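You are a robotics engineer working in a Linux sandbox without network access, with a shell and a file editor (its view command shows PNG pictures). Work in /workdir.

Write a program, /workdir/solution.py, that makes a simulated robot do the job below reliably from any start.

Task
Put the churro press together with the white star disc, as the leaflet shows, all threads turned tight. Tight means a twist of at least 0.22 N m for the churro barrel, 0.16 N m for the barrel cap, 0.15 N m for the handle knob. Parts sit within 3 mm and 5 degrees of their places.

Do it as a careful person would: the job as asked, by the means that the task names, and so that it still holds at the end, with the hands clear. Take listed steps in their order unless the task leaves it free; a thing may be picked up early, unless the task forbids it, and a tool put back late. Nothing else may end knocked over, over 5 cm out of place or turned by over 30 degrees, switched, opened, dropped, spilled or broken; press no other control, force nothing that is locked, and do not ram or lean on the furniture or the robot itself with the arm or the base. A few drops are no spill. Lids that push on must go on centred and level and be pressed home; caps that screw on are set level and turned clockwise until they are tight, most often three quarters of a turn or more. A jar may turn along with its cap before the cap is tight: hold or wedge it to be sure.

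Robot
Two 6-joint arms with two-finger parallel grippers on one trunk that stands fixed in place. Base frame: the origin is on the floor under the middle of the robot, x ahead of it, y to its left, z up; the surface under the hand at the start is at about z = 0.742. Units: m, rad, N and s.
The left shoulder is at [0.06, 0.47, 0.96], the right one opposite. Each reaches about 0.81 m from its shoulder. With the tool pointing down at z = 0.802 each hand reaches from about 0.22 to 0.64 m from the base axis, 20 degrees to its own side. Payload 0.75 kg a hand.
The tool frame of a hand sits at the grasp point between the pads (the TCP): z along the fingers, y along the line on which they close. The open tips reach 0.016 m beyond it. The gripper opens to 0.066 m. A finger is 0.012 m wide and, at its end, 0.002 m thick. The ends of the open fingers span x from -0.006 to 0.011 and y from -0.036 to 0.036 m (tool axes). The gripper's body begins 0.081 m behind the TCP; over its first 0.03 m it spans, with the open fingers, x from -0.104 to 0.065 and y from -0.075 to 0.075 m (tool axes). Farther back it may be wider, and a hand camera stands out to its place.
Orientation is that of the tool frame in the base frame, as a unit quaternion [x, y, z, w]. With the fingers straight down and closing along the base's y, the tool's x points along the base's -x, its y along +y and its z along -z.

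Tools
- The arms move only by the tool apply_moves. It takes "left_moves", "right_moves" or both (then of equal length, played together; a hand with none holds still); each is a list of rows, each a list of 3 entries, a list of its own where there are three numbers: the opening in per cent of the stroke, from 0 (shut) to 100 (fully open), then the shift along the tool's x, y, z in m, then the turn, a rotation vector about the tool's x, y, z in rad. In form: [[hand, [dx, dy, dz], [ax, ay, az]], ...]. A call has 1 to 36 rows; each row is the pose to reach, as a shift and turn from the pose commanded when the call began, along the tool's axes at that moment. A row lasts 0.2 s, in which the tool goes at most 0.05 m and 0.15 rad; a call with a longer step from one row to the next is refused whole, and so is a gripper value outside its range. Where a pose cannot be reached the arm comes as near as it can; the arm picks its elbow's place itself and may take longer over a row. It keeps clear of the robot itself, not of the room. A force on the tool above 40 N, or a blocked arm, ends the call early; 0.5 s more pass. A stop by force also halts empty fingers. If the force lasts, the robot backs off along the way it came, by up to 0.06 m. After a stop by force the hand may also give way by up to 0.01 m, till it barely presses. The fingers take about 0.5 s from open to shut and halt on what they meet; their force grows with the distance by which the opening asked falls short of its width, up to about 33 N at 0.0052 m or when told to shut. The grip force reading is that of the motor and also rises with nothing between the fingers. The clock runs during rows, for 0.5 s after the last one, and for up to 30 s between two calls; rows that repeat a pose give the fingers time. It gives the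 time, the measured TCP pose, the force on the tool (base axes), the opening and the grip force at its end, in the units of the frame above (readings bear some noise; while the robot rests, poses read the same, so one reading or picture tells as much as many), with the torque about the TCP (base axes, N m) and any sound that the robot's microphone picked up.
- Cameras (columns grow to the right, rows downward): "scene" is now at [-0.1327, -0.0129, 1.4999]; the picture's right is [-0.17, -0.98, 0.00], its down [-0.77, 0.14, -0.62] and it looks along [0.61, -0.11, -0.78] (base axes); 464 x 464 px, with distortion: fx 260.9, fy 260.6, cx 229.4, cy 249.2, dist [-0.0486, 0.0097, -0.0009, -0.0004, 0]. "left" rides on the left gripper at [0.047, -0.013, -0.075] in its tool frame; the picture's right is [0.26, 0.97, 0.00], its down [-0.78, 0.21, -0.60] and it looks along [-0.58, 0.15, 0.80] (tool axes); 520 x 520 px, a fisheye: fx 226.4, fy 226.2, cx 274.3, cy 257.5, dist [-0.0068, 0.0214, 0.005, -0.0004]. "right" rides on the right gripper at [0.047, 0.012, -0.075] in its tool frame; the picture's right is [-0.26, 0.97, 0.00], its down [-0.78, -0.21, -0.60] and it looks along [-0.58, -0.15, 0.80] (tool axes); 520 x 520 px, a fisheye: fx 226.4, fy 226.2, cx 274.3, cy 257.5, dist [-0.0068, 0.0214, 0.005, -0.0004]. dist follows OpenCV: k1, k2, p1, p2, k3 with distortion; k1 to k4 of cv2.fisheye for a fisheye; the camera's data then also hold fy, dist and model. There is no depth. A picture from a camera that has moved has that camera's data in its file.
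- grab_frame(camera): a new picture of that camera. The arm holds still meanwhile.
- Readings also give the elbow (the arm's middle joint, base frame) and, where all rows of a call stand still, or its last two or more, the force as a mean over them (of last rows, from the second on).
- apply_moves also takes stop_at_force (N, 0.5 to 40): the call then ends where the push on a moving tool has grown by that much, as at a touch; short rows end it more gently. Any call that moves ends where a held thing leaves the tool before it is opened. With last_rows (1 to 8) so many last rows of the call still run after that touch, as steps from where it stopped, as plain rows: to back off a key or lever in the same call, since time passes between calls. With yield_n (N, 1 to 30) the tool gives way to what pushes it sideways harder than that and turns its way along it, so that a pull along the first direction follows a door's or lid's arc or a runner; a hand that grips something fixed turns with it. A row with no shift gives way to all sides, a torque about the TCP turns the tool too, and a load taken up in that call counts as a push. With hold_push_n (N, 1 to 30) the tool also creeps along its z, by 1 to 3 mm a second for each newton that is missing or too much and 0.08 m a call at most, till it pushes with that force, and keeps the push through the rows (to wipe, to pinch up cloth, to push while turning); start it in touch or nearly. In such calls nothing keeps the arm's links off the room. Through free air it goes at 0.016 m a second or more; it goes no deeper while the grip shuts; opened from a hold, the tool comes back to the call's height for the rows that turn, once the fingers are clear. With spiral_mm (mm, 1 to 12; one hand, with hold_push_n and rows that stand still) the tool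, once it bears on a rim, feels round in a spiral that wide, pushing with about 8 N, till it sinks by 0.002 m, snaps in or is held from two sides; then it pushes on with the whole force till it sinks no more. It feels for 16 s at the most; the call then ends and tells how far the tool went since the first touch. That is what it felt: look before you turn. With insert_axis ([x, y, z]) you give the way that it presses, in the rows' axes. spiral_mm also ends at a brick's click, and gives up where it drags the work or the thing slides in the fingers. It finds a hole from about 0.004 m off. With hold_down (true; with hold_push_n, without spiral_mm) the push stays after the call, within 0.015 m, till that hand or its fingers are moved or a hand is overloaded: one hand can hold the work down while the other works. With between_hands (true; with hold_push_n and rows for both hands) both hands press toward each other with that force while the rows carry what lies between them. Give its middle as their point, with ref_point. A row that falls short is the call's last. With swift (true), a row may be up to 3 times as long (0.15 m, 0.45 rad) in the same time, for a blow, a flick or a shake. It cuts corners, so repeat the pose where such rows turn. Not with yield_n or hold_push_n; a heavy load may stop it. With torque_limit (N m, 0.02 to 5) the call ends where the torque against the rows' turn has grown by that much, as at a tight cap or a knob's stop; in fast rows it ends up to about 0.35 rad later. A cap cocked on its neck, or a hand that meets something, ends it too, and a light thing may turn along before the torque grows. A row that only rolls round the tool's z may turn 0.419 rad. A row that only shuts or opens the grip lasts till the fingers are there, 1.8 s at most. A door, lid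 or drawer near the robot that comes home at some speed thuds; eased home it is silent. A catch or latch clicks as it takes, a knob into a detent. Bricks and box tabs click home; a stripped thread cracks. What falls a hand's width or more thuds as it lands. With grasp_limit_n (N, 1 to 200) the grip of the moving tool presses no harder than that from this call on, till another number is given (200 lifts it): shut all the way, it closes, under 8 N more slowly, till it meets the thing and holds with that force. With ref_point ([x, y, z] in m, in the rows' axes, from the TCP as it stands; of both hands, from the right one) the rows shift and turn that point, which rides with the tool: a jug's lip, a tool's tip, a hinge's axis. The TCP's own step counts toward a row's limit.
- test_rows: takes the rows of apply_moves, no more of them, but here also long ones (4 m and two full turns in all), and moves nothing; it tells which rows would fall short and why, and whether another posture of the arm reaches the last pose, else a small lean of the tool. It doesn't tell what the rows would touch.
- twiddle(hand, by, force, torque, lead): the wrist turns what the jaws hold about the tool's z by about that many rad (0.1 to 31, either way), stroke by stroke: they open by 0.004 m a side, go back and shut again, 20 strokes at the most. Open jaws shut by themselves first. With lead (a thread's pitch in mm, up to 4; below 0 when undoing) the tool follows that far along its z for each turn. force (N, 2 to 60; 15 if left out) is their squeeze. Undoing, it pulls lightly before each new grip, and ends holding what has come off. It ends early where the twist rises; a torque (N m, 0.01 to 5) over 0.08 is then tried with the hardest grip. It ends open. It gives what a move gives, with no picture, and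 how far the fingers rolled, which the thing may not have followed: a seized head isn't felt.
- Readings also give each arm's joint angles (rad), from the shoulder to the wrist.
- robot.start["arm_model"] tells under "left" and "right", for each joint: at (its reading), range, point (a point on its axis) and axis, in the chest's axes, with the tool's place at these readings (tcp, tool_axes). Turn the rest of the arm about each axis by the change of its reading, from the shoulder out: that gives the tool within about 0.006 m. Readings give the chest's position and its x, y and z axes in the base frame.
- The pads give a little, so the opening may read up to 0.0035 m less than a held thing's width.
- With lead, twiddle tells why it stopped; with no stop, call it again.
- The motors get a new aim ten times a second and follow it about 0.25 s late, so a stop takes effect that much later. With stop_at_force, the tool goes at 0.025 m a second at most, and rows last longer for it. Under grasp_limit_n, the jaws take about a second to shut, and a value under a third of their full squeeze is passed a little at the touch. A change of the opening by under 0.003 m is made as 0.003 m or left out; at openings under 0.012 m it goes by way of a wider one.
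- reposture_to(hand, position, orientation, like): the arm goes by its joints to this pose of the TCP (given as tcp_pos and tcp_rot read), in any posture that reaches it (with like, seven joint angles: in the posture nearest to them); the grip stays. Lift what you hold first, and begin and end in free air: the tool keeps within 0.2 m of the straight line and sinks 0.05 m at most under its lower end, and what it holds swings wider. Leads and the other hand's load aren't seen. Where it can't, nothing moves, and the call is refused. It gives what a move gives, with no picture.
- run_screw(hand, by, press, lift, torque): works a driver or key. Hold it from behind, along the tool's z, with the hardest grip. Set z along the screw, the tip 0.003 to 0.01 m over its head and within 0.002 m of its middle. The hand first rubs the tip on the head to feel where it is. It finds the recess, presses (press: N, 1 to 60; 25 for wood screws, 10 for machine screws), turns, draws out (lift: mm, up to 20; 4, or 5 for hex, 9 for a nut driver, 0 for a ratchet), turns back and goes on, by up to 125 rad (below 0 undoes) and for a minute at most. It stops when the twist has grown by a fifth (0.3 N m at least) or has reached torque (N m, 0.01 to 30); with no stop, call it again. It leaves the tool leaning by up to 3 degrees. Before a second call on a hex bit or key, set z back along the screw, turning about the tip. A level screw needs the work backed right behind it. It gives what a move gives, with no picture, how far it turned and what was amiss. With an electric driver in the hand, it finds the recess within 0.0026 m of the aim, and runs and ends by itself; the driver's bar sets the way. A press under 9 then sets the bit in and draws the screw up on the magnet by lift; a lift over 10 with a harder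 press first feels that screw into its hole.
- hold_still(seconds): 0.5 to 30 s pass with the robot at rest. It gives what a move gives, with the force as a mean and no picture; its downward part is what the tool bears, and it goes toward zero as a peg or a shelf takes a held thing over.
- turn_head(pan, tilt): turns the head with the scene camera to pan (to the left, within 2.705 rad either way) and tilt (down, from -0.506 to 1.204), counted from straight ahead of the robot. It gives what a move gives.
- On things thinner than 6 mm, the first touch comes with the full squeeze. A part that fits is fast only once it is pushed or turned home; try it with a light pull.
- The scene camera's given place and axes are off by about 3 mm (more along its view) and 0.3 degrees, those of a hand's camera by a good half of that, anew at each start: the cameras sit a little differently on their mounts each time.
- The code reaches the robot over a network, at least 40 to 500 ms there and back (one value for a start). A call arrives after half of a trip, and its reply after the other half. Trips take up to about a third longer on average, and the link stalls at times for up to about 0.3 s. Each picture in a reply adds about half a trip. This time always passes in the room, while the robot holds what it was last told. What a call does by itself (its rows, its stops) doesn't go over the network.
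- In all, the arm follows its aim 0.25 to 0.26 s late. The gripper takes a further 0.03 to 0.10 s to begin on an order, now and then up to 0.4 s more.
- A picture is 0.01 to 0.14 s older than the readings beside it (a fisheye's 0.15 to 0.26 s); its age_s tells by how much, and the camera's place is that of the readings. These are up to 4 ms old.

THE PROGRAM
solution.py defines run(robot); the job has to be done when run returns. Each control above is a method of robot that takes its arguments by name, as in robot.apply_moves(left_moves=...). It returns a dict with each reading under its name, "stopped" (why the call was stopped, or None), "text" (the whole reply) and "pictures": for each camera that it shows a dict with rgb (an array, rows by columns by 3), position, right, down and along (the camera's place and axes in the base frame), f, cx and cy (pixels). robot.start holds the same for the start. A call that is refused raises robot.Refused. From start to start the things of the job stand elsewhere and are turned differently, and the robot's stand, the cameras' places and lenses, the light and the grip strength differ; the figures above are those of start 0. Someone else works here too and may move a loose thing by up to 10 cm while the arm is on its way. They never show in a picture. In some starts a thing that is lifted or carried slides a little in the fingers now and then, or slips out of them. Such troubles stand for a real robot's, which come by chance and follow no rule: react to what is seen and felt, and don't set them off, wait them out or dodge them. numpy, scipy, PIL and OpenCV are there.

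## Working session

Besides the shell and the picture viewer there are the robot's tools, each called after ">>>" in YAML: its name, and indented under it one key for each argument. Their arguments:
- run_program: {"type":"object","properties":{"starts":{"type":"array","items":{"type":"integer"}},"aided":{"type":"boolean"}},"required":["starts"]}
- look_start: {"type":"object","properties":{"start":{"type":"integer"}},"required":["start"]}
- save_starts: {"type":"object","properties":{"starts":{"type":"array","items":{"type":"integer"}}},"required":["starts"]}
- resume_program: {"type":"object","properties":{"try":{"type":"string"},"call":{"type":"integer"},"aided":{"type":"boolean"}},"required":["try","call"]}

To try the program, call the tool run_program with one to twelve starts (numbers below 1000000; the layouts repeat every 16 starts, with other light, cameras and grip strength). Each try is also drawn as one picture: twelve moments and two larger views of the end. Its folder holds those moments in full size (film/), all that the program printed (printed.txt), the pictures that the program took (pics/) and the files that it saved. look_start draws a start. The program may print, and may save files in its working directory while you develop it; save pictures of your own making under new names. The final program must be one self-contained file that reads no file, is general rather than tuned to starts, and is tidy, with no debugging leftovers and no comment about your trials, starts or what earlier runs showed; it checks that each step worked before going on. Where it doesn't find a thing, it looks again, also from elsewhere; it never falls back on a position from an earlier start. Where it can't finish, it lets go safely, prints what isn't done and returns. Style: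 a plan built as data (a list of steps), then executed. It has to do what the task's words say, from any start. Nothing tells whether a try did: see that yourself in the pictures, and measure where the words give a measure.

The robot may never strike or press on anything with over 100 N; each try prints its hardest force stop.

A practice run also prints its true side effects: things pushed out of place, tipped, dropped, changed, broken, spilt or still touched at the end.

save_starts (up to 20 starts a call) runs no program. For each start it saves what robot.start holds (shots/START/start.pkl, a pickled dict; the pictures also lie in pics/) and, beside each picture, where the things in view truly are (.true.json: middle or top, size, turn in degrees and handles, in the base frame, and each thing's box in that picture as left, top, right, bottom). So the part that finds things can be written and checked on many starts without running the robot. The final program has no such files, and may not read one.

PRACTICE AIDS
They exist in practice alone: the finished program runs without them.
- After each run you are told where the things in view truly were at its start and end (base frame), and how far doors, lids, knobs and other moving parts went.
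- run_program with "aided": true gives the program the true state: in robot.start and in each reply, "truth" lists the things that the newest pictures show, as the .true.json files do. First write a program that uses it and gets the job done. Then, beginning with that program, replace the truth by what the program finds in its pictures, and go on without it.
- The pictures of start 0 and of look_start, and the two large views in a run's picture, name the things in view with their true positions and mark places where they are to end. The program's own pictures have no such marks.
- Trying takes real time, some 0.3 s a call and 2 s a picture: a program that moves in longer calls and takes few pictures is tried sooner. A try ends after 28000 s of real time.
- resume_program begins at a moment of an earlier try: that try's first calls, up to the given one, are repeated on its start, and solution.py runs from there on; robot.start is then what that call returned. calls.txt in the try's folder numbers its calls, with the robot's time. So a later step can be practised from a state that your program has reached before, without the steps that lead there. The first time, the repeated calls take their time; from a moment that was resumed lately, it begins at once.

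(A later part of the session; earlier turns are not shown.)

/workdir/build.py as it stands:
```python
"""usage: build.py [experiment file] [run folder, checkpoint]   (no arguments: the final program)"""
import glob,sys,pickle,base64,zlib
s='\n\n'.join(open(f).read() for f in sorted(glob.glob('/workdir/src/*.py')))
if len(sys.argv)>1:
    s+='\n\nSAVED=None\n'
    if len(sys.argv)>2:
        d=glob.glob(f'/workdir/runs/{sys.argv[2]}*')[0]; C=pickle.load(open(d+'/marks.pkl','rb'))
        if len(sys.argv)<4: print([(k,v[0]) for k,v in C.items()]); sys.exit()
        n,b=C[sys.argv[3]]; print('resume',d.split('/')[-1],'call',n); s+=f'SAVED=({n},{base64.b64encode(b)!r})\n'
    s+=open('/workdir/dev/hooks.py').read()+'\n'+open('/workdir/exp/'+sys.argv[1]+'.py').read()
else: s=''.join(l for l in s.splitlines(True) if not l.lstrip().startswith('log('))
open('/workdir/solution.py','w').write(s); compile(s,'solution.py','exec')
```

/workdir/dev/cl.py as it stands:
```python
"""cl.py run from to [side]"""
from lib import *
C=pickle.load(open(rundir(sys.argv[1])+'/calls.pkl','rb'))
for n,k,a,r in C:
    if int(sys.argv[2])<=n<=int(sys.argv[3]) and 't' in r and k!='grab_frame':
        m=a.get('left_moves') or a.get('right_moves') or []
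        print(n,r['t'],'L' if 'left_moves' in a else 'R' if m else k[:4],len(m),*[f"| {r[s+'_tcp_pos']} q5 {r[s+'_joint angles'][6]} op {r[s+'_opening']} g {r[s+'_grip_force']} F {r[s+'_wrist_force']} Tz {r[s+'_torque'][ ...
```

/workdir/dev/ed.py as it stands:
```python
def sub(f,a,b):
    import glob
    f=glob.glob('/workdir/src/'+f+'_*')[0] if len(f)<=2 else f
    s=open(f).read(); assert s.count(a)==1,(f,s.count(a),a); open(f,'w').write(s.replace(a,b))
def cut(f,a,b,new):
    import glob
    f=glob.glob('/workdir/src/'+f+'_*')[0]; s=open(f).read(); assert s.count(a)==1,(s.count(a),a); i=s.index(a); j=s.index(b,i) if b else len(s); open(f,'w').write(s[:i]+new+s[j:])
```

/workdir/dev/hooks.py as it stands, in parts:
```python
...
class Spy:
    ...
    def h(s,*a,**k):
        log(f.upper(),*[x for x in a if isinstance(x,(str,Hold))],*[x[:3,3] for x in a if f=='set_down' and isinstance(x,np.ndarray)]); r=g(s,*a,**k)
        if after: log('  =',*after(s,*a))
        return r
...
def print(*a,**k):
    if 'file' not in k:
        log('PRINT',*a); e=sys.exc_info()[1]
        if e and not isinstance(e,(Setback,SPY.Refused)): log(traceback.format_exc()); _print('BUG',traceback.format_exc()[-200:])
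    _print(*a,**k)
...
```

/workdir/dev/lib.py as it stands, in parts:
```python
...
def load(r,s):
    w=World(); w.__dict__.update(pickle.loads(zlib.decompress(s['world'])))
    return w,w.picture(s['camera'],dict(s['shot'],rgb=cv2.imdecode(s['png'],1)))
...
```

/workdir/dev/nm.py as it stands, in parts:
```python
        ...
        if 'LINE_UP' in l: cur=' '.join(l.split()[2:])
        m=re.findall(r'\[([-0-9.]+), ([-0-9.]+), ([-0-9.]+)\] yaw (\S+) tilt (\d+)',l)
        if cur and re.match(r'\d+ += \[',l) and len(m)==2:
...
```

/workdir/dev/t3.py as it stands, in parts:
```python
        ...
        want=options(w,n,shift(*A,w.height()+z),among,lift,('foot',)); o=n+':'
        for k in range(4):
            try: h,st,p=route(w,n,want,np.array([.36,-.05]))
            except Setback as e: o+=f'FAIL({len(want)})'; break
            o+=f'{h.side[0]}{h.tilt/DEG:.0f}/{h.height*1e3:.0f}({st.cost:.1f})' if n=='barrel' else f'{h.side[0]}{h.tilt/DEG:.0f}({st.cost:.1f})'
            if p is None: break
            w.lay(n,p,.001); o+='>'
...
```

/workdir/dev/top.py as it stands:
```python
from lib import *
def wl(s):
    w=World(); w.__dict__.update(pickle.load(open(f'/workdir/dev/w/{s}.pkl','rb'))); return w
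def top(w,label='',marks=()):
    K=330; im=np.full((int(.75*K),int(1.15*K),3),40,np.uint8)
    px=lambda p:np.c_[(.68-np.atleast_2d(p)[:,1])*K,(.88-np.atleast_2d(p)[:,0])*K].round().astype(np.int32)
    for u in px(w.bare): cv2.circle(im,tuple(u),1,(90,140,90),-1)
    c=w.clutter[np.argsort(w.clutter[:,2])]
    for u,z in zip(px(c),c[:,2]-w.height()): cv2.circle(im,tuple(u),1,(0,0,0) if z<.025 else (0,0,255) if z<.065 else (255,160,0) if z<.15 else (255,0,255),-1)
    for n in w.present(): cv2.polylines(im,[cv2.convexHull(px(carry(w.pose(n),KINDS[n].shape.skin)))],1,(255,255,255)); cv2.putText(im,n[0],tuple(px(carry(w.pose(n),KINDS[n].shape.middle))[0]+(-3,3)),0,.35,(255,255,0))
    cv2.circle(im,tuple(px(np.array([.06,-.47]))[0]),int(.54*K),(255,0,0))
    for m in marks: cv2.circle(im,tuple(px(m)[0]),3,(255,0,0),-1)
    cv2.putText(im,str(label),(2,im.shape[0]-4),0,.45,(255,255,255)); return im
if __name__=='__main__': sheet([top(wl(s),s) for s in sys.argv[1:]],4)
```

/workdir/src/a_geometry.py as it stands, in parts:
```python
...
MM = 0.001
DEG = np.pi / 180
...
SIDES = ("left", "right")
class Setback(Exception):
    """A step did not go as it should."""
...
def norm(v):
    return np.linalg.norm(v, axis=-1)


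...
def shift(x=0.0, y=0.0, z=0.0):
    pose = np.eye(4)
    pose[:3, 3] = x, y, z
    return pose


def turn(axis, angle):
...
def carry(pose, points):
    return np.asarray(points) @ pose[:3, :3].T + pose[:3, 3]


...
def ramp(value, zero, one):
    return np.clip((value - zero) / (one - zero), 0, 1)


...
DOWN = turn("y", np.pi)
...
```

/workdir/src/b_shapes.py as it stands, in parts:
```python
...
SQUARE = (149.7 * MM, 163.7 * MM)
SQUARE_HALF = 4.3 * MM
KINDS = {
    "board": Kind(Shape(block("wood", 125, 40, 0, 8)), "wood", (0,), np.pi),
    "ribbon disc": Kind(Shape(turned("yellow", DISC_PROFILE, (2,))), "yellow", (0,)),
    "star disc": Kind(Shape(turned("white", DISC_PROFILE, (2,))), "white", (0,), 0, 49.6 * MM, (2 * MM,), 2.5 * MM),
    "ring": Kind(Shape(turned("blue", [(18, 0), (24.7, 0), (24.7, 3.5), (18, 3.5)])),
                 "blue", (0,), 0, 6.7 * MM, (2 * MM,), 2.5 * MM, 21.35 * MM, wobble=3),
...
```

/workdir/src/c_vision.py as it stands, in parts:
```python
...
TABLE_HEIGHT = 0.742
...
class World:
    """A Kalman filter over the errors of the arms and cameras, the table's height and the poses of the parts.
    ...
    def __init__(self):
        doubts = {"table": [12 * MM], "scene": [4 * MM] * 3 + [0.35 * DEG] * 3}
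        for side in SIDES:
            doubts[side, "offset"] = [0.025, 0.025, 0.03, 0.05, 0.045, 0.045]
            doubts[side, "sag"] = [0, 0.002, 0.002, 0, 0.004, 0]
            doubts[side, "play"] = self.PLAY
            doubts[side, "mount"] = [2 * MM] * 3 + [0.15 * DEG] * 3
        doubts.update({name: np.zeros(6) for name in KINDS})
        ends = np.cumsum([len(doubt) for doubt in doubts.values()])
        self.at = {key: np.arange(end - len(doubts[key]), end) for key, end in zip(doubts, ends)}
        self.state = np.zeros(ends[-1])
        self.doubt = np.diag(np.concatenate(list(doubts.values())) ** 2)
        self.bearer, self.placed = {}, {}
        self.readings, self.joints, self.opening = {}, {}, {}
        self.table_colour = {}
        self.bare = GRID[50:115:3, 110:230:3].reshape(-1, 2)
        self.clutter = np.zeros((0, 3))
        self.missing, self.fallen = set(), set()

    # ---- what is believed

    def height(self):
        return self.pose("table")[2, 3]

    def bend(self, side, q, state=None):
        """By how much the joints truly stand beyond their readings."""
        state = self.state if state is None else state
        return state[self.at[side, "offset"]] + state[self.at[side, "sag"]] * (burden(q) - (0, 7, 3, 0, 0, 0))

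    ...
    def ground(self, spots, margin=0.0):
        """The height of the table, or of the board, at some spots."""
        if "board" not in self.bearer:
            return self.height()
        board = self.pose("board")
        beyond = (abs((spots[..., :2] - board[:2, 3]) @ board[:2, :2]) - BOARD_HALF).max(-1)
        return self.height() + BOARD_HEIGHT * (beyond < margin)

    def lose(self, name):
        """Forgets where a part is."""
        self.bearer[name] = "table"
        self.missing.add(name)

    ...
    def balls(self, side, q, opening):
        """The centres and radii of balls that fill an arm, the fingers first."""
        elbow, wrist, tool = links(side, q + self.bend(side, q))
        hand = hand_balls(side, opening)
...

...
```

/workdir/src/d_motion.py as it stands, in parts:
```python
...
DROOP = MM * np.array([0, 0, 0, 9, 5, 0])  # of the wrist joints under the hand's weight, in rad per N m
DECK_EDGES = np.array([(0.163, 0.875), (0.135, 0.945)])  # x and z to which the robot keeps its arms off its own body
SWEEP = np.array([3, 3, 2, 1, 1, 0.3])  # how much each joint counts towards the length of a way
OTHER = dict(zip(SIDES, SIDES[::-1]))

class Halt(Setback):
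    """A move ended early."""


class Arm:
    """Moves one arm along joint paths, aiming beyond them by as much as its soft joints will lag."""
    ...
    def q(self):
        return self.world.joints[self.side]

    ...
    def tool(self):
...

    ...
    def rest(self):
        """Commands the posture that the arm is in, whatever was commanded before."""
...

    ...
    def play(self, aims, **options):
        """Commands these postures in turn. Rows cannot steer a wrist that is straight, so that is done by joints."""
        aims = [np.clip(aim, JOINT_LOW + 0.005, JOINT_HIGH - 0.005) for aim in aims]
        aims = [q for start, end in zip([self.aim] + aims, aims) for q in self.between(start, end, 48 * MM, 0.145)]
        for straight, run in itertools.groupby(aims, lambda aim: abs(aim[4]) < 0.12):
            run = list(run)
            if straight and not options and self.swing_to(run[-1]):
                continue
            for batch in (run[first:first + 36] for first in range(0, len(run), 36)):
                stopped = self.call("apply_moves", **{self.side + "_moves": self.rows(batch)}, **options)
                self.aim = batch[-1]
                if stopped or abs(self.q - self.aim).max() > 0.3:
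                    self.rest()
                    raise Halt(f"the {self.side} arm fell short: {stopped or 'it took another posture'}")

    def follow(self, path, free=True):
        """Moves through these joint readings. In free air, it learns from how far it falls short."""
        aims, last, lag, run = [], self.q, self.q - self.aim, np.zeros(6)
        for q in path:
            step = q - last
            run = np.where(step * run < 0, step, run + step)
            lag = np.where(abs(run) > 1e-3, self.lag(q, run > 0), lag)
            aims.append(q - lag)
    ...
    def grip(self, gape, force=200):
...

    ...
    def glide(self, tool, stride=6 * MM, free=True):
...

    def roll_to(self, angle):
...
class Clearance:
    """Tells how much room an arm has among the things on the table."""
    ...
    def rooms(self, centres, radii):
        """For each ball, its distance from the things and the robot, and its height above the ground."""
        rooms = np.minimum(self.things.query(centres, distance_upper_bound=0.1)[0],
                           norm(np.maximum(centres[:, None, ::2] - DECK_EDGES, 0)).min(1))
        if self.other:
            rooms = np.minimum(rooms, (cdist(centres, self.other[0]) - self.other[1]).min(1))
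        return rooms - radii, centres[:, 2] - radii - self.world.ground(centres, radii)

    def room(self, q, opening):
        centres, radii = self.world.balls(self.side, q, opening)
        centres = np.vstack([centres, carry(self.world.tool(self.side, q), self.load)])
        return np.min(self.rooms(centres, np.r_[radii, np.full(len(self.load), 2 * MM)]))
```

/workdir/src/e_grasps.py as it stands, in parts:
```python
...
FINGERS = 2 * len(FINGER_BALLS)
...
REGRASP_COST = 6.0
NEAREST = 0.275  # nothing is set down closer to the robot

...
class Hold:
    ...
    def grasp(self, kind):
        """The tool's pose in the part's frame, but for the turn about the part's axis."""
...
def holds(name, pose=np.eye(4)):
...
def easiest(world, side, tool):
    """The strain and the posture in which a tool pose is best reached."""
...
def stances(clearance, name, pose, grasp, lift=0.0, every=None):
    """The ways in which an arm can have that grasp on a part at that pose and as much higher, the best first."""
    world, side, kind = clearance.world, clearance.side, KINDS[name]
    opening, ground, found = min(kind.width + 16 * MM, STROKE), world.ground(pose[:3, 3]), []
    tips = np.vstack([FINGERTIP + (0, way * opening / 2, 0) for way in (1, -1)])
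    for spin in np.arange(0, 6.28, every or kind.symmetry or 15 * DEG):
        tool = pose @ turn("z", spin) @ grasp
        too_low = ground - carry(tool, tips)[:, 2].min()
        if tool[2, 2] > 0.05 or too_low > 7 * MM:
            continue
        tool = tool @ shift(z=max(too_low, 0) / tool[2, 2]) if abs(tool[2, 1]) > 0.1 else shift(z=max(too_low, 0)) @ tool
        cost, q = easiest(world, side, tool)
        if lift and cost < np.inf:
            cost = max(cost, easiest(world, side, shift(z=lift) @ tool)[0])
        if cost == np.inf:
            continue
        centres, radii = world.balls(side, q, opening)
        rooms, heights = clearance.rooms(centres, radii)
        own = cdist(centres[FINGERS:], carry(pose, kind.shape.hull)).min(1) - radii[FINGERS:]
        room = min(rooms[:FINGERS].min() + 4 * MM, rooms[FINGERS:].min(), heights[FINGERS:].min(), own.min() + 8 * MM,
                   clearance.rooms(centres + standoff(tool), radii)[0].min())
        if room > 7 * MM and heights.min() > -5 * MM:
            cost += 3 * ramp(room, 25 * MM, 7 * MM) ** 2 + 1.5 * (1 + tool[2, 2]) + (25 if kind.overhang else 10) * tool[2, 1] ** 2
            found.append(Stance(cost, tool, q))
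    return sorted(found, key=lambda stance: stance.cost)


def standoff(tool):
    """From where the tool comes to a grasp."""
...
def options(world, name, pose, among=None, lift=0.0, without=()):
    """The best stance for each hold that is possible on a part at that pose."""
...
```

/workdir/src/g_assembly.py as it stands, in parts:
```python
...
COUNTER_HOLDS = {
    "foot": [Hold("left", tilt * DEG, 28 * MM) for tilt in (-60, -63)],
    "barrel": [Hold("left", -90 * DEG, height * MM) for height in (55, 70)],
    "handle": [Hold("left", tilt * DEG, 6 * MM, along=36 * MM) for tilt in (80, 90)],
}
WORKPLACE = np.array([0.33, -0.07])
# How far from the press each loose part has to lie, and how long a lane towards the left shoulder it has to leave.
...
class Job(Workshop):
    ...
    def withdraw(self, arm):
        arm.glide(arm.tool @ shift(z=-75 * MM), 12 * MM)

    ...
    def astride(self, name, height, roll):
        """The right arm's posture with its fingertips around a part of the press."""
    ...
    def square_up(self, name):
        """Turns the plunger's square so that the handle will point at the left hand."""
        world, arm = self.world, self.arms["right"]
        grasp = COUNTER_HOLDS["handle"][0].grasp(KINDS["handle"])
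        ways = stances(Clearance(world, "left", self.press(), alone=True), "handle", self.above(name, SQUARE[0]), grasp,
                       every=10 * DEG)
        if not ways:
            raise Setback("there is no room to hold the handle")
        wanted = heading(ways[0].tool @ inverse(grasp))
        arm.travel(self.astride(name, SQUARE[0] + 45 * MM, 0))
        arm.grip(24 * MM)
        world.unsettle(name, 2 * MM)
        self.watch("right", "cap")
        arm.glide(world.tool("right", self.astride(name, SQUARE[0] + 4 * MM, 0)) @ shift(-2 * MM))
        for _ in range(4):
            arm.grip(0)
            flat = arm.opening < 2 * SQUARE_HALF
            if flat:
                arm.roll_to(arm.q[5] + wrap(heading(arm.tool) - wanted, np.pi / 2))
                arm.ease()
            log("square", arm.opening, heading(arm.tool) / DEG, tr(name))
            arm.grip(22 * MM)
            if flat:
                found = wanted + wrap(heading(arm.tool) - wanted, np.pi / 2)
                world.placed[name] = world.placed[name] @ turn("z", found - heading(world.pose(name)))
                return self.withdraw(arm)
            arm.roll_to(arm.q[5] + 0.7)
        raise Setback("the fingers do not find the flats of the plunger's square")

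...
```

```bash
cd /workdir/dev; grep -c -E "out of reach" ../runs/0[34]*/log.txt | grep -v ":0"; grep -h -E "^[0-9]+ +> " ../runs/04*/log.txt ../runs/037*/log.txt | sed -E 's/[-0-9.]+//g' | sort | uniq -c | sort -rn | cut -c1-230 | head -20; cat > t_.py <<'E'
from lib import *
import glob
w=World()
def deck(s,q,op):
    c,r=w.balls(s,q,op); x=norm(np.maximum(c[:,None,::2]-DECK_EDGES,0)).min(1)-r; i=x.argmin(); return x[i]*1e3,i,c[i],r[i]
for d in sorted(glob.glob('/workdir/runs/0[234]*')):
    try: C=pickle.load(open(d+'/calls.pkl','rb'))
    except Exception: continue
    best=(99,); hit=[]
    for n,k,a,r in C:
        if 'left_joint angles' not in r or k=='grab_frame': continue
        for s in SIDES:
            if s+'_moves' in a:
                x=deck(s,np.delete(r[s+'_joint angles'],2),r[s+'_opening'])
                if "robot's body" in r['text']: hit.append((n,s,x))
                elif x[0]<best[0]: best=x+(n,s)
    if best[0]<22: print(d[-11:],'ok %.1f'%best[0],best[1],best[2].round(3),*best[3:])
    for n,s,x in hit[::3]: print(d[-11:],'HIT',n,s,'%.1f'%x[0],x[1],x[2].round(3),x[3])
E
python t_.py
```

```text
../runs/034_start28/log.txt:3
../runs/037_start35/log.txt:1
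../runs/043_start51/log.txt:1
../runs/044_start1/log.txt:1
../runs/046_start7/log.txt:1
../runs/047_start60/log.txt:40
../runs/047_start62/log.txt:1
../runs/047_start64/log.txt:5
    487    > apply_moves stops so far: , the hardest at  N
     48    > apply_moves left hand out of reach, approached as far as the arm can: row  (row : the arm would meet the robot's body; short by  m and  rad)
     10    > reposture_to stops so far: , the hardest at  N
      7    > apply_moves stopped in row  (right hand): the held thing left the tool; the commanded pose is now the measured one
      7    > apply_moves stopped in row  (left hand): the held thing left the tool; the commanded pose is now the measured one
      4    > turn_head stops so far: , the hardest at  N
      3    > apply_moves heard: thud
      2    > apply_moves stops so far: , the hardest at  N | stopped in row  (right hand): the force on the tool passed its limit at  N (the readings are from after the stop); the commanded pose is now the measured one
      2    > apply_moves right hand out of reach, approached as far as the arm can: row  (row : the arm would meet the robot's body; short by  m and  rad)
      1    > apply_moves heard: thud | stopped in row  (left hand): the held thing left the tool; the commanded pose is now the measured one
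/024_start8 ok 18.9 59 [0.218 0.073 0.881] 0.036000000000000004 366 left
/026_start8 ok 14.7 59 [0.212 0.081 0.887] 0.036000000000000004 414 left
/028_start8 ok -17.0 50 [ 0.16  -0.083  0.866] 0.017 483 right
/029_start8 ok -17.0 50 [ 0.16  -0.083  0.866] 0.017 483 right
034_start16 ok 13.0 41 [ 0.196 -0.133  0.873] 0.02 170 right
034_start20 ok 7.7 59 [ 0.179 -0.267  0.944] 0.036000000000000004 73 right
034_start28 ok -10.7 47 [0.172 0.136 0.866] 0.02 175 left
034_start28 HIT 140 left -9.5 47 [0.173 0.136 0.866] 0.02
036_start38 ok 21.6 47 [0.205 0.031 0.84 ] 0.02 226 left
037_start32 ok 17.4 47 [0.2   0.021 0.846] 0.02 225 left
037_start34 ok 9.7 47 [0.193 0.017 0.851] 0.02 284 left
037_start35 ok 13.4 59 [ 0.184 -0.351  0.95 ] 0.036000000000000004 123 right
037_start35 HIT 239 left 5.6 47 [0.189 0.017 0.84 ] 0.02
037_start37 ok 9.3 47 [ 0.192 -0.001  0.855] 0.02 276 left
037_start39 ok 2.5 47 [0.186 0.033 0.855] 0.02 271 left
037_start43 ok 14.3 60 [0.215 0.231 0.874] 0.038 372 left
037_start44 ok 6.6 47 [0.19  0.02  0.848] 0.02 213 left
037_start45 ok 5.7 60 [0.207 0.174 0.869] 0.038 512 left
037_start46 ok -1.7 47 [0.181 0.018 0.855] 0.02 246 left
037_start47 ok 19.8 47 [0.203 0.026 0.847] 0.02 246 left
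043_start48 ok 8.6 47 [0.192 0.019 0.848] 0.02 222 left
043_start49 ok 15.0 47 [0.198 0.026 0.851] 0.02 300 left
043_start50 ok 17.1 47 [0.2   0.021 0.846] 0.02 309 left
043_start51 ok 13.9 59 [0.209 0.105 0.894] 0.036000000000000004 193 left
043_start51 HIT 191 left 1.8 47 [0.185 0.017 0.842] 0.02
043_start53 ok 12.8 59 [0.205 0.118 0.899] 0.036000000000000004 220 left
043_start54 ok 16.9 47 [ 0.2   -0.089  0.868] 0.02 167 left
043_start55 ok 2.6 47 [0.186 0.031 0.855] 0.02 1712 left
043_start56 ok 21.1 59 [0.215 0.117 0.899] 0.036000000000000004 207 left
043_start58 ok 11.1 47 [0.194 0.035 0.842] 0.02 252 left
/044_start0 ok 15.6 47 [0.199 0.018 0.849] 0.02 452 left
/044_start1 ok 15.9 63 [ 0.185 -0.055  0.965] 0.038 245 right
/044_start1 HIT 249 right 16.1 62 [ 0.181 -0.022  0.974] 0.038
/044_start2 ok 17.6 47 [0.201 0.023 0.841] 0.02 442 left
/044_start3 ok 8.3 47 [0.191 0.029 0.841] 0.02 335 left
/044_start4 ok -1.4 35 [ 0.175 -0.036  0.878] 0.014 182 right
/044_start6 ok -1.5 59 [0.194 0.084 0.891] 0.036000000000000004 114 left
/044_start7 ok 6.4 47 [0.189 0.021 0.86 ] 0.02 612 left
/044_start9 ok 21.0 50 [ 0.201 -0.036  0.833] 0.017 57 left
/045_start6 ok 20.8 47 [0.201 0.135 0.889] 0.02 43 left
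/046_start0 ok 7.9 59 [ 0.203 -0.409  0.892] 0.036000000000000004 543 right
/046_start1 ok 13.1 58 [0.209 0.121 0.898] 0.038 481 left
/046_start2 ok 18.7 47 [0.202 0.036 0.845] 0.02 435 left
/046_start6 ok 3.2 47 [0.186 0.056 0.844] 0.02 515 left
/046_start7 ok 6.8 47 [0.19  0.018 0.857] 0.02 413 left
/046_start7 HIT 239 right 13.9 51 [0.194 0.052 0.802] 0.017
047_start60 ok -20.0 47 [0.16  0.109 0.859] 0.02 236 left
047_start60 HIT 226 left -3.7 47 [0.179 0.073 0.846] 0.02
047_start60 HIT 230 left -7.3 47 [0.176 0.084 0.843] 0.02
047_start60 HIT 235 left -20.0 47 [0.16  0.108 0.859] 0.02
047_start60 HIT 281 left -4.8 47 [0.178 0.076 0.847] 0.02
047_start60 HIT 285 left -7.1 47 [0.176 0.09  0.844] 0.02
047_start60 HIT 288 left -7.1 47 [0.176 0.09  0.844] 0.02
047_start60 HIT 294 left -20.0 47 [0.158 0.121 0.86 ] 0.02
047_start60 HIT 338 left -4.6 47 [0.178 0.078 0.843] 0.02
047_start60 HIT 341 left -10.6 47 [0.172 0.094 0.847] 0.02
047_start60 HIT 344 left -10.6 47 [0.172 0.094 0.847] 0.02
047_start60 HIT 388 left 4.1 47 [0.187 0.084 0.84 ] 0.02
047_start60 HIT 394 left -7.8 47 [0.175 0.089 0.844] 0.02
047_start60 HIT 397 left -7.7 47 [0.175 0.089 0.845] 0.02
047_start60 HIT 403 left -20.0 47 [0.158 0.114 0.86 ] 0.02
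047_start62 ok 3.2 47 [0.186 0.014 0.84 ] 0.02 284 left
047_start62 HIT 255 left 9.0 47 [0.192 0.007 0.834] 0.02
047_start63 ok 18.1 47 [0.201 0.026 0.852] 0.02 278 left
047_start64 ok -18.2 59 [0.15  0.207 0.954] 0.036000000000000004 225 left
047_start64 HIT 215 left 6.4 47 [0.189 0.008 0.837] 0.02
047_start64 HIT 221 left -6.8 47 [0.176 0.039 0.846] 0.02
047_start65 ok 19.1 59 [0.207 0.142 0.909] 0.036000000000000004 278 left
047_start66 ok 15.6 47 [0.199 0.024 0.852] 0.02 342 left
047_start67 ok 14.9 47 [0.198 0.05  0.831] 0.02 282 left
047_start69 ok 17.3 47 [0.2   0.005 0.852] 0.02 271 left
047_start70 ok 9.7 60 [0.206 0.069 0.896] 0.038 160 left
047_start71 ok 4.6 47 [0.188 0.033 0.843] 0.02 300 left
```

```bash
cd /workdir/dev; cat > t_.py <<'E'
from lib import *
from top import wl
w=wl('16')
for n in list(KINDS): w.lose(n)
w.clutter=np.zeros((0,3)); h=w.state[w.at['table']].copy(); w.state[:]=0; w.state[w.at['table']]=0.735-TABLE_HEIGHT
def deck(s,q,op=0.06):
    c,r=w.balls(s,q,op); x=norm(np.maximum(c[:,None,::2]-DECK_EDGES,0)).min(1)-r; return x.min()*1e3
print('foot hold: cost/deck room/heading ; barrel cost; handle cost; right strain')
for y in (0.02,-0.01,-0.04,-0.07,-0.1,-0.13,-0.16):
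    o=[]
    for x in (0.28,0.31,0.33,0.35,0.37,0.4):
        r=[]
        for n,z in (('foot',0),('barrel',.027),('handle',.177)):
            ways=options(w,n,shift(x,y,w.height()+z)@turn('z',0),COUNTER_HOLDS[n]) if n!='handle' else None
            if n=='handle':
                ws=stances(Clearance(w,'left',(),True),'handle',shift(x,y,w.height()+z),COUNTER_HOLDS[n][0].grasp(KINDS[n]),every=10*DEG); b=ws[0] if ws else None
            else: b=min(ways.values(),key=lambda s:s.cost,default=None)
            r.append('-' if not b else '%.1f'%b.cost+('/%2.0f/%.1f'%(deck('left',b.q),b.q[3]) if n=='foot' else ''))
        o.append('%-26s'%(' '.join(r)+' %.1f'%easiest(w,'right',shift(x,y,w.height()+.24)@turn('z',.9)@DOWN)[0]))
    print('%5.2f'%y,*o)
E
python t_.py; cd ..; grep -E "^(21[0-9]|22[0-6]) " runs/047_start64/log.txt | cut -c1-200; cd dev; python cl.py 047_start64 212 226 left
```

```text
foot hold: cost/deck room/heading ; barrel cost; handle cost; right strain
 0.02 2.6/92/1.0 2.3 2.1 0.0     2.4/20/0.0 2.1 2.1 0.4     2.4/38/-0.0 2.1 2.1 0.8    2.4/56/-0.1 2.0 2.1 inf    2.4/75/-0.2 2.0 2.2 inf    2.5/101/-0.3 2.0 2.2 inf  
-0.01 2.6/92/1.0 2.2 2.1 0.0     2.4/19/0.1 2.1 2.1 0.0     2.4/37/0.0 2.1 2.1 0.0     2.4/55/-0.0 2.1 2.1 0.2    2.4/74/-0.1 2.0 2.2 0.6    2.5/99/-0.2 2.0 2.2 inf   
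-0.04 2.8/87/1.2 2.2 2.2 0.0     2.4/18/0.2 2.1 2.2 0.0     2.4/36/0.1 2.1 2.2 0.0     2.4/55/0.0 2.1 2.2 0.0     2.5/73/-0.1 2.0 2.2 0.0    2.6/97/-0.2 2.0 2.3 0.3   
-0.07 2.7/87/1.2 2.2 2.2 0.0     2.5/17/0.2 2.0 2.3 0.0     2.6/35/0.2 2.1 2.3 0.0     2.6/54/0.1 2.1 2.3 0.0     2.7/71/0.0 2.0 2.3 0.0     2.9/93/-0.1 2.0 2.3 0.0   
-0.10 2.9/35/-1.0 2.2 2.3 0.0    2.7/17/0.3 2.0 2.3 0.0     2.8/35/0.3 2.0 2.3 0.0     2.9/53/0.2 2.1 2.4 0.0     3.0/69/0.1 2.0 2.2 0.0     3.0/118/1.3 2.0 2.3 0.0   
-0.13 2.9/77/1.3 2.2 2.3 0.0     3.0/16/0.5 2.0 2.3 0.0     3.1/34/0.4 2.0 2.4 0.0     3.0/104/1.4 2.1 2.3 0.0    3.2/102/1.3 2.0 2.2 0.0    3.2/27/-1.5 2.0 2.3 0.0   
-0.16 3.2/55/1.5 2.2 2.3 0.0     3.1/85/1.4 2.0 2.3 0.0     3.2/85/1.4 2.0 2.3 0.0     3.4/89/1.6 2.1 2.2 0.0     3.2/91/1.5 2.0 2.2 0.0     3.9/88/1.4 2.0 2.3 0.0    
211   see r h734.2 foot:0.81[-2 -4 0] barr:0.89[-2 -4 0]
211 depth [ 0.2   0.03 28.08] 26.9 barrel [0.313, -0.074, 0.822] yaw -29.0 tilt 0 foot [0.313, -0.074, 0.752] yaw 152.0 tilt 0
212 MARK 5
212 STEP 5 tighten barrel t 419.8 real 532
212 STEADY foot
215   > apply_moves left hand out of reach, approached as far as the arm can: row 7 (row 7: the arm would meet the robot's body; short by 0.005 m and 0.017 rad)
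216 REFUSED reposture_to it found no way there; nothing moved
217   see l h734.1 foot:0.86[-3 -4 0] barr:0.84[-3 -4 -1]
218   > apply_moves left hand out of reach, approached as far as the arm can: row 1 (row 1: the arm would meet the robot's body; short by 0.009 m and 0.017 rad)
219   see l h734.2 foot:0.87[-3 -4 0] barr:0.87[-3 -4 -1]
220   > apply_moves left hand out of reach, approached as far as the arm can: row 1 (row 1: the arm would meet the robot's body; short by 0.023 m and 0.017 rad)
221   > apply_moves left hand out of reach, approached as far as the arm can: row 12 (row 12: the arm would meet the robot's body; short by 0.005 m and 0.0 rad)
222 PRINT tighten barrel: the left arm fell short: it took another posture
222 RECOVER
225 SURVEY
212 419.8 R 10 | [0.2493 0.5187 1.0802] q5 -0.25 op 0.0126 g 0.0 F [-0.1 -0.7 -1.0] Tz 0.01
213 425.0 L 22 | [0.4253 0.1213 0.8907] q5 -0.188 op 0.066 g 0.0 F [1.6 -0.3 1.6] Tz -0.05
214 426.1 repo 0 | [0.3916 0.0647 0.8612] q5 -0.15 op 0.066 g 0.1 F [-1.7 1.9 1.8] Tz -0.06
215 428.2 L 10 | [0.281 -0.0298 0.8016] q5 -0.15 op 0.066 g 0.0 F [0.0 1.5 2.9] Tz -0.09
218 429.4 L 9 | [0.2809 -0.0298 0.8016] q5 -0.15 op 0.066 g 0.0 F [-1.5 1.5 2.4] Tz 0.04
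220 430.6 L 14 | [0.281 -0.0299 0.8018] q5 -0.15 op 0.066 g 0.1 F [-0.3 -0.3 1.4] Tz 0.0
221 433.6 L 25 | [0.2673 0.0029 0.8086] q5 -0.15 op 0.066 g 0.0 F [-1.1 2.5 3.2] Tz 0.08
222 434.4 repo 0 | [0.2673 0.0028 0.8087] q5 -0.15 op 0.066 g 0.0 F [-0.8 0.5 -0.3] Tz 0.0
223 435.2 R 1 | [0.2673 0.0028 0.8087] q5 -0.15 op 0.066 g 0.1 F [-0.3 1.1 -0.1] Tz 0.01
224 436.1 L 1 | [0.2676 0.003 0.8087] q5 -0.152 op 0.066 g 0.0 F [-0.8 0.9 0.0] Tz 0.0
225 438.7 L 10 | [0.235 0.0557 0.8478] q5 -0.168 op 0.066 g 0.1 F [1.0 -0.7 -1.1] Tz 0.0
226 440.5 L 5 | [0.3154 0.1096 0.8739] q5 -0.197 op 0.066 g 0.0 F [-0.4 -0.4 -3.4] Tz 0.07
```

```bash
cd /workdir/dev && cat > e_.py <<'E'
from ed import *
sub('d','''DECK_EDGES = np.array([(0.163, 0.875), (0.135, 0.945)])  # x and z to which the robot keeps its arms off its own body
''','''BODY_EDGES = np.array([(0.175, 0.825), (0.163, 0.875), (0.135, 0.945)])  # x and z of what the robot keeps its arms off
''')
sub('d','''                self.aim = batch[-1]
                if stopped or abs(self.q - self.aim).max() > 0.3:
                    self.rest()
                    raise Halt(f"the {self.side} arm fell short: {stopped or 'it took another posture'}")
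''','''                self.aim = batch[-1]
                self.check_arrival(stopped)

    def check_arrival(self, stopped):
        off, barred = abs(self.q - self.aim).max(), "out of reach" in self.reply["text"]
        if barred and "body" in self.reply["text"]:
            self.world.body_margin += 4 * MM
        if stopped or barred or off > 0.3:
            self.rest()
            if stopped or off > 0.06:
                raise Setback(f"the {self.side} arm fell short: {stopped or 'it could not take the posture'}")
''')
sub('d','''class Halt(Setback):
    """A move ended early."""


''','')
sub('d','''        """For each ball, its distance from the things and the robot, and its height above the ground."""
        rooms = np.minimum(self.things.query(centres, distance_upper_bound=0.1)[0],
                           norm(np.maximum(centres[:, None, ::2] - DECK_EDGES, 0)).min(1))
''','''        """For each ball, its distance from the things and the other arm, and its height above the ground."""
        rooms = np.minimum(self.things.query(centres, distance_upper_bound=0.1)[0], 0.1)
''')
sub('d','''    def room(self, q, opening):
        centres, radii = self.world.balls(self.side, q, opening)
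        centres = np.vstack([centres, carry(self.world.tool(self.side, q), self.load)])
        return np.min(self.rooms(centres, np.r_[radii, np.full(len(self.load), 2 * MM)]))
''','''    def from_body(self, q, opening):
        """How far the arm and its load are from the robot's body by the readings, which its own guard goes by."""
        centres, radii = self.laden(q - self.world.bend(self.side, q), opening)
        rooms = norm(np.maximum(centres[:, None, ::2] - BODY_EDGES, 0)).min(1) - radii
        return rooms.min() - min(self.world.body_margin, 16 * MM)

    def laden(self, q, opening):
        """The balls that fill the arm and what it holds."""
        centres, radii = self.world.balls(self.side, q, opening)
        return (np.vstack([centres, carry(self.world.tool(self.side, q), self.load)]),
                np.r_[radii, np.full(len(self.load), 2 * MM)])

    def room(self, q, opening):
        return min(np.min(self.rooms(*self.laden(q, opening))), self.from_body(q, opening))
''')
sub('e','''        room = min(rooms[:FINGERS].min() + 4 * MM, rooms[FINGERS:].min(), heights[FINGERS:].min(), own.min() + 8 * MM,
                   clearance.rooms(centres + standoff(tool), radii)[0].min())
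        if room > 7 * MM and heights.min() > -5 * MM:
            cost += 3 * ramp(room, 25 * MM, 7 * MM) ** 2 + 1.5 * (1 + tool[2, 2]) + (25 if kind.overhang else 10) * tool[2, 1] ** 2
''','''        behind = clearance.from_body(q, opening)
        room = min(rooms[:FINGERS].min() + 4 * MM, rooms[FINGERS:].min(), heights[FINGERS:].min(), own.min() + 8 * MM,
                   clearance.rooms(centres + standoff(tool), radii)[0].min(), behind + min(standoff(tool)[0], 0))
        if room > 7 * MM and heights.min() > -5 * MM:
            cost += 3 * ramp(min(room, behind - RETREAT * tool[0, 2]), 25 * MM, 7 * MM) ** 2 + 1.5 * (1 + tool[2, 2])
            cost += (25 if kind.overhang else 10) * tool[2, 1] ** 2
''')
sub('e','''NEAREST = 0.275''','''RETREAT = 75 * MM  # how far an empty hand draws back along its fingers
NEAREST = 0.275''')
sub('g','shift(z=-75 * MM), 12 * MM)','shift(z=-RETREAT), 12 * MM)')
sub('g','WORKPLACE = np.array([0.33, -0.07])','WORKPLACE = np.array([0.34, -0.07])')
sub('c','''        self.missing, self.fallen = set(), set()
''','''        self.missing, self.fallen = set(), set()
        self.body_margin = 0.0  # grows whenever the robot has had to keep an arm off its body
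''')
E
python e_.py; cd ..; grep -n "Halt\|DECK" src/*.py dev/*.py exp/*.py | cut -c1-100; ./pr 047_start66 8 8 | tail -32
```

```text
dev/e_.py:2:sub('d','''DECK_EDGES = np.array([(0.163, 0.875), (0.135, 0.945)])  # x and z to which t
dev/e_.py:8:                    raise Halt(f"the {self.side} arm fell short: {stopped or 'it took an
dev/e_.py:21:sub('d','''class Halt(Setback):
dev/e_.py:28:                           norm(np.maximum(centres[:, None, ::2] - DECK_EDGES, 0)).min(
dev/t_.py:7:    c,r=w.balls(s,q,op); x=norm(np.maximum(c[:,None,::2]-DECK_EDGES,0)).min(1)-r; return
91 SET_DOWN cap [ 0.45 -0.02 0.74]
94 see l cap:0.85[1 -4 -2] hand:0.48[3 -9 -3] plun:0.87[3 -4 -2]
101 see l cap:0.87[1 -2 -3] hand:0.26[3 -9 -3] plun:0.80[2 -4 -2]
101 PICK knob l -0.78 0.0095
106 see l knob:0.00[88 23 -3]
106 PRINT site foot: the knob is not where it should be
144 =  survey hand[1 -4 -3] knob[2 -2 -3]
144 STEP 0 site foot t 320.2 real 360
144 PICK knob l -0.78 0.0095
149 see l foot:1.00[1 -3 -2] knob:0.96[1 -2 -3]
151 see l knob:0.97[1 -2 -3]
157 see l foot:1.00[1 -3 -2] cap:0.70[1 -4 -2] knob:0.84[0 -2 -3]
157 = 0.027 knob [0.36, 0.362, 0.791] yaw 164.0 tilt 0
157 SET_DOWN knob [ 0.44 -0.13 0.74]
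--
581 see r foot:1.00[1 -4 -1] cap:0.88[1 -3 0] plun:0.88[1 -4 -0] barr:1.00[1 -4 -1]
581 = [ 0.19 -0.25 -0.86] cap [0.335, -0.066, 0.894] yaw 108.0 tilt 0 barrel [0.335, -0.066, 0.833] yaw -58.0 tilt 0
581 STEP 9 square_up plunger t None real 1640
585 see r foot:1.00[0 -5 -1] cap:0.92[0 -4 0] plun:0.90[-0 -4 0] barr:1.00[0 -5 -1]
587 square 0.0107 -124.59875159266979 plunger [0.336, -0.066, 0.859] yaw -132.0 tilt 0
590 square 0.0107 -164.75400771361993 plunger [0.335, -0.066, 0.859] yaw -132.0 tilt 0
593 square 0.0104 155.2942492279007 plunger [0.336, -0.066, 0.86] yaw -132.0 tilt 1
596 square 0.0104 115.3149921677944 plunger [0.336, -0.066, 0.86] yaw -132.0 tilt 1
598 PRINT square_up plunger: the fingers do not find the flats of the plunger's square
639 =  survey hand[0 -5 -2] knob[-1 -5 -2]
639 STEP 9 square_up plunger t 1140.1 real 1743
643 see r foot:1.00[-0 -4 -1] cap:0.92[-0 -4 -0] plun:0.91[-1 -3 -2] barr:1.00[-0 -4 -2]
647 square 0.007 -129.47490063865752 plunger [0.336, -0.066, 0.86] yaw -130.0 tilt 0
649 STEP 10 put_on handle t 1167.3 real 1765
650 see s foot:0.86[-1 -4 -1] cap:0.95[-1 -4 -0] hand:0.90[0 -5 -2] plun:0.94[-0 -3 -2] barr:0.81[-1 -4 -2] knob:0.97[-1 -5 -2]
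650 PICK handle r -0.26 0.007
653 see r hand:0.91[2 -4 -2] knob:0.70[-1 -5 -2]
```

```bash
cd /workdir/dev && grep -h " square " ../runs/04*/log.txt ../runs/037*/log.txt | awk '{print $3}' | sort | uniq -c | tr '\n' ';'; cat > e_.py <<'E'
from ed import *
sub('g','''        arm.glide(world.tool("right", self.astride(name, SQUARE[0] + 4 * MM, 0)) @ shift(-2 * MM))
        for _ in range(4):
            arm.grip(0)
            flat = arm.opening < 2 * SQUARE_HALF
''','''        for k in range(4):
            arm.glide(world.tool("right", self.astride(name, SQUARE[0] + (5 + k) * MM, 0.7 * k)) @ shift(-2 * MM))
            arm.grip(0)
            flat = 0 < 2 * SQUARE_HALF - arm.opening < 3 * MM
''')
sub('g','''            arm.roll_to(arm.q[5] + 0.7)
''','')
E
python e_.py; grep -n "def wl" -A8 top.py; python - <<'E'
p='/workdir/dev/t_.py'
E
cat > t_.py <<'E'
from lib import *
from top import wl
w=wl('16')
for n in list(KINDS): w.lose(n)
w.clutter=np.zeros((0,3)); w.state[:]=0; w.state[w.at['table']]=0.735-TABLE_HEIGHT
for m in (0,.016):
  w.body_margin=m
  for y in (0.02,-0.01,-0.04,-0.07,-0.1,-0.13,-0.16):
    o=[]
    for x in (0.275,0.29,0.31,0.33,0.35,0.37):
        r=[]
        for n,z in (('foot',0),('barrel',.027),('handle',.177)):
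            c=Clearance(w,'left',(),True)
            b=min([s for h in COUNTER_HOLDS[n] for s in stances(c,n,shift(x,y,w.height()+z),h.grasp(KINDS[n]),every=15*DEG)],key=lambda s:s.cost,default=None)
            r.append('-' if not b else '%.1f/%2.0f'%(b.cost,c.from_body(b.q,.06)*1e3)+('/%.1f'%b.q[3])*(n=='foot'))
        o.append('%-28s'%(' '.join(r)))
    print('%5.2f'%y,*o)
E
python t_.py
```

```text
     10 0.0068;      8 0.0069;     22 0.007;      1 0.0071;      3 0.0072;      1 0.0091;      1 0.0094;      3 0.0095;      5 0.0096;      5 0.0097;      1 0.0098;      8 0.0099;      3 0.01;      2 0.0104;      2 0.0107;2:def wl(s):
3-    w=World(); w.__dict__.update(pickle.load(open(f'/workdir/dev/w/{s}.pkl','rb'))); return w
4-def top(w,label='',marks=()):
5-    K=330; im=np.full((int(.75*K),int(1.15*K),3),40,np.uint8)
6-    px=lambda p:np.c_[(.68-np.atleast_2d(p)[:,1])*K,(.88-np.atleast_2d(p)[:,0])*K].round().astype(np.int32)
7-    for u in px(w.bare): cv2.circle(im,tuple(u),1,(90,140,90),-1)
8-    c=w.clutter[np.argsort(w.clutter[:,2])]
9-    for u,z in zip(px(c),c[:,2]-w.height()): cv2.circle(im,tuple(u),1,(0,0,0) if z<.025 else (0,0,255) if z<.065 else (255,160,0) if z<.15 else (255,0,255),-1)
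10-    for n in w.present(): cv2.polylines(im,[cv2.convexHull(px(carry(w.pose(n),KINDS[n].shape.skin)))],1,(255,255,255)); cv2.putText(im,n[0],tuple(px(carry(w.pose(n),KINDS[n].shape.middle))[0]+(-3,3)),0,.35,(255,255,0))
 0.02 2.6/75/1.0 2.6/43 2.1/129    2.6/90/1.0 2.3/33 2.1/132    2.6/110/1.0 2.3/53 2.1/151   2.7/125/1.1 2.1/52 2.1/170   2.4/56/-0.1 2.1/72 2.1/181   2.4/75/-0.2 2.2/92 2.1/177  
-0.01 2.6/75/1.0 2.6/43 2.1/129    2.6/90/1.0 2.3/33 2.2/132    2.5/34/-0.5 2.3/53 2.2/151   2.6/54/-0.6 2.1/52 2.2/170   2.4/55/-0.0 2.1/72 2.2/170   2.4/74/-0.1 2.1/92 2.2/165  
-0.04 2.8/70/1.2 2.5/43 2.1/129    2.8/85/1.2 2.2/33 2.2/132    2.5/34/-0.5 2.3/53 2.2/151   2.6/54/-0.5 2.1/52 2.2/161   2.4/55/0.0 2.1/72 2.2/156    2.5/73/-0.1 2.1/92 2.3/180  
-0.07 2.8/70/1.2 2.5/43 2.3/117    2.7/85/1.2 2.2/33 2.2/132    2.5/34/-0.4 2.3/53 2.2/151   2.6/54/-0.5 2.1/52 2.2/145   2.6/54/0.1 2.1/72 2.4/172    2.7/71/0.0 2.1/92 2.4/167   
-0.10 2.9/18/-0.9 2.5/43 2.3/117   2.9/33/-1.0 2.2/33 2.3/132   2.8/34/-0.4 2.2/53 2.3/133   2.8/110/1.3 2.0/52 2.4/91    2.9/53/0.2 2.1/72 2.4/158    3.0/69/0.1 2.1/91 2.4/153   
-0.13 2.9/60/1.3 2.5/43 2.3/41     2.9/75/1.3 2.2/33 2.3/54     3.0/34/-0.5 2.2/53 2.3/72    3.1/93/1.5 2.0/52 2.4/91     3.0/104/1.4 2.1/72 2.4/141   3.2/102/1.3 2.1/84 2.4/135  
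-0.16 3.3/38/1.5 2.5/43 2.2/41     3.2/53/1.5 2.2/33 2.3/54     3.1/73/1.4 2.2/53 2.3/72     3.2/85/1.4 2.0/52 2.4/91     3.4/89/1.6 2.1/66 2.4/110    3.2/91/1.5 2.1/76 2.4/97    
 0.02 2.6/59/1.0 2.6/27 2.1/113    2.6/74/1.0 2.6/42 2.1/116    2.6/94/1.0 2.3/37 2.1/135    2.7/109/1.1 2.4/57 2.1/154   2.7/129/1.1 2.1/56 2.1/165   2.4/59/-0.2 2.2/76 2.1/161  
-0.01 2.6/59/1.0 2.6/27 2.1/113    2.6/74/1.0 2.6/42 2.2/116    2.7/89/1.1 2.3/37 2.2/135    2.6/38/-0.6 2.3/57 2.2/154   2.6/58/-0.6 2.1/56 2.2/154   2.4/58/-0.1 2.1/76 2.2/149  
-0.04 2.8/54/1.2 2.5/27 2.1/113    2.8/69/1.2 2.6/42 2.2/116    2.7/89/1.1 2.3/37 2.2/135    2.6/38/-0.5 2.3/57 2.2/145   2.6/58/-0.6 2.1/56 2.2/140   2.5/57/-0.1 2.1/76 2.3/164  
-0.07 2.8/54/1.2 2.5/27 2.3/101    2.7/69/1.2 2.5/42 2.2/116    3.0/79/1.3 2.3/37 2.2/135    2.6/38/-0.5 2.3/57 2.2/129   2.7/58/-0.6 2.1/56 2.4/156   2.7/55/0.0 2.1/76 2.4/151   
-0.10 3.0/44/1.4 2.5/27 2.3/101    2.9/17/-1.0 2.5/42 2.3/116   2.9/79/1.3 2.2/37 2.3/117    2.8/94/1.3 2.3/57 2.4/75     3.0/58/-0.7 2.1/56 2.4/142   3.0/53/0.1 2.1/75 2.4/137   
-0.13 2.9/44/1.3 2.5/27 2.3/25     2.9/59/1.3 2.5/42 2.3/38     3.2/37/-1.2 2.2/37 2.3/56    3.1/77/1.5 2.3/57 2.4/75     3.0/88/1.4 2.1/56 2.4/125    3.2/86/1.3 2.1/68 2.4/119   
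-0.16 3.3/22/1.5 2.5/27 2.3/25     3.2/37/1.5 2.5/42 2.3/38     3.1/57/1.4 2.2/37 2.3/56     3.2/69/1.4 2.3/57 2.4/75     3.4/73/1.6 2.1/50 2.4/94     3.2/75/1.5 2.1/60 2.4/81    
```

```bash
cd /workdir/dev && timeout 500 python reh.py w16 w25 r3 r6 2>&1 | sed -E 's/star[^ ]* |ring[^ ]* //g' | cut -c1-220; cd ..; grep -h -A12 "STEP 5" runs/047*/log.txt | grep " roll" | cut -c1-60 | head -5; python build.py all
```

```text
w25 foot:r0 > |0.35,-0.15| barr:l130 > barr:r-60 > barr:r0 roll0.5 plun:r45 cap:r-30 > cap:r0 hand:r0 knob:r-30 > knob:r0 44
w16 plun:r-15 > foot:r-15 > |0.34,-0.07| barr:r60 > barr:r0 roll0.5 plun:r-15 cap:r0 hand:l-30 > hand:r0 knob:r0 51
r3 hand:l-15 > hand:r0 > foot:r0 > |0.29,-0.09| barr:r-90 > barr:r0 roll0.5 plun:r0 cap:r-30 > cap:r0 hand:r0 knob:r0 47
r6 foot:r0 > |0.36,-0.04| barr:r-105 > barr:r60 > barr:r0 roll0.5 plun:l45 cap:r0 hand:r-45 > hand:r0 knob:r-15 > knob:r0 54
386 roll -1.4500000000000046 -0.9000000000000066 -0.02184888
263 roll -1.4000000000000048 -0.8500000000000068 -0.02009238
260 roll -1.4000000000000048 -0.8500000000000068 -0.02274714
285 roll -1.2000000000000055 -0.7500000000000071 -0.02052379
261 roll -1.4000000000000048 -0.8500000000000068 -0.01991933
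```

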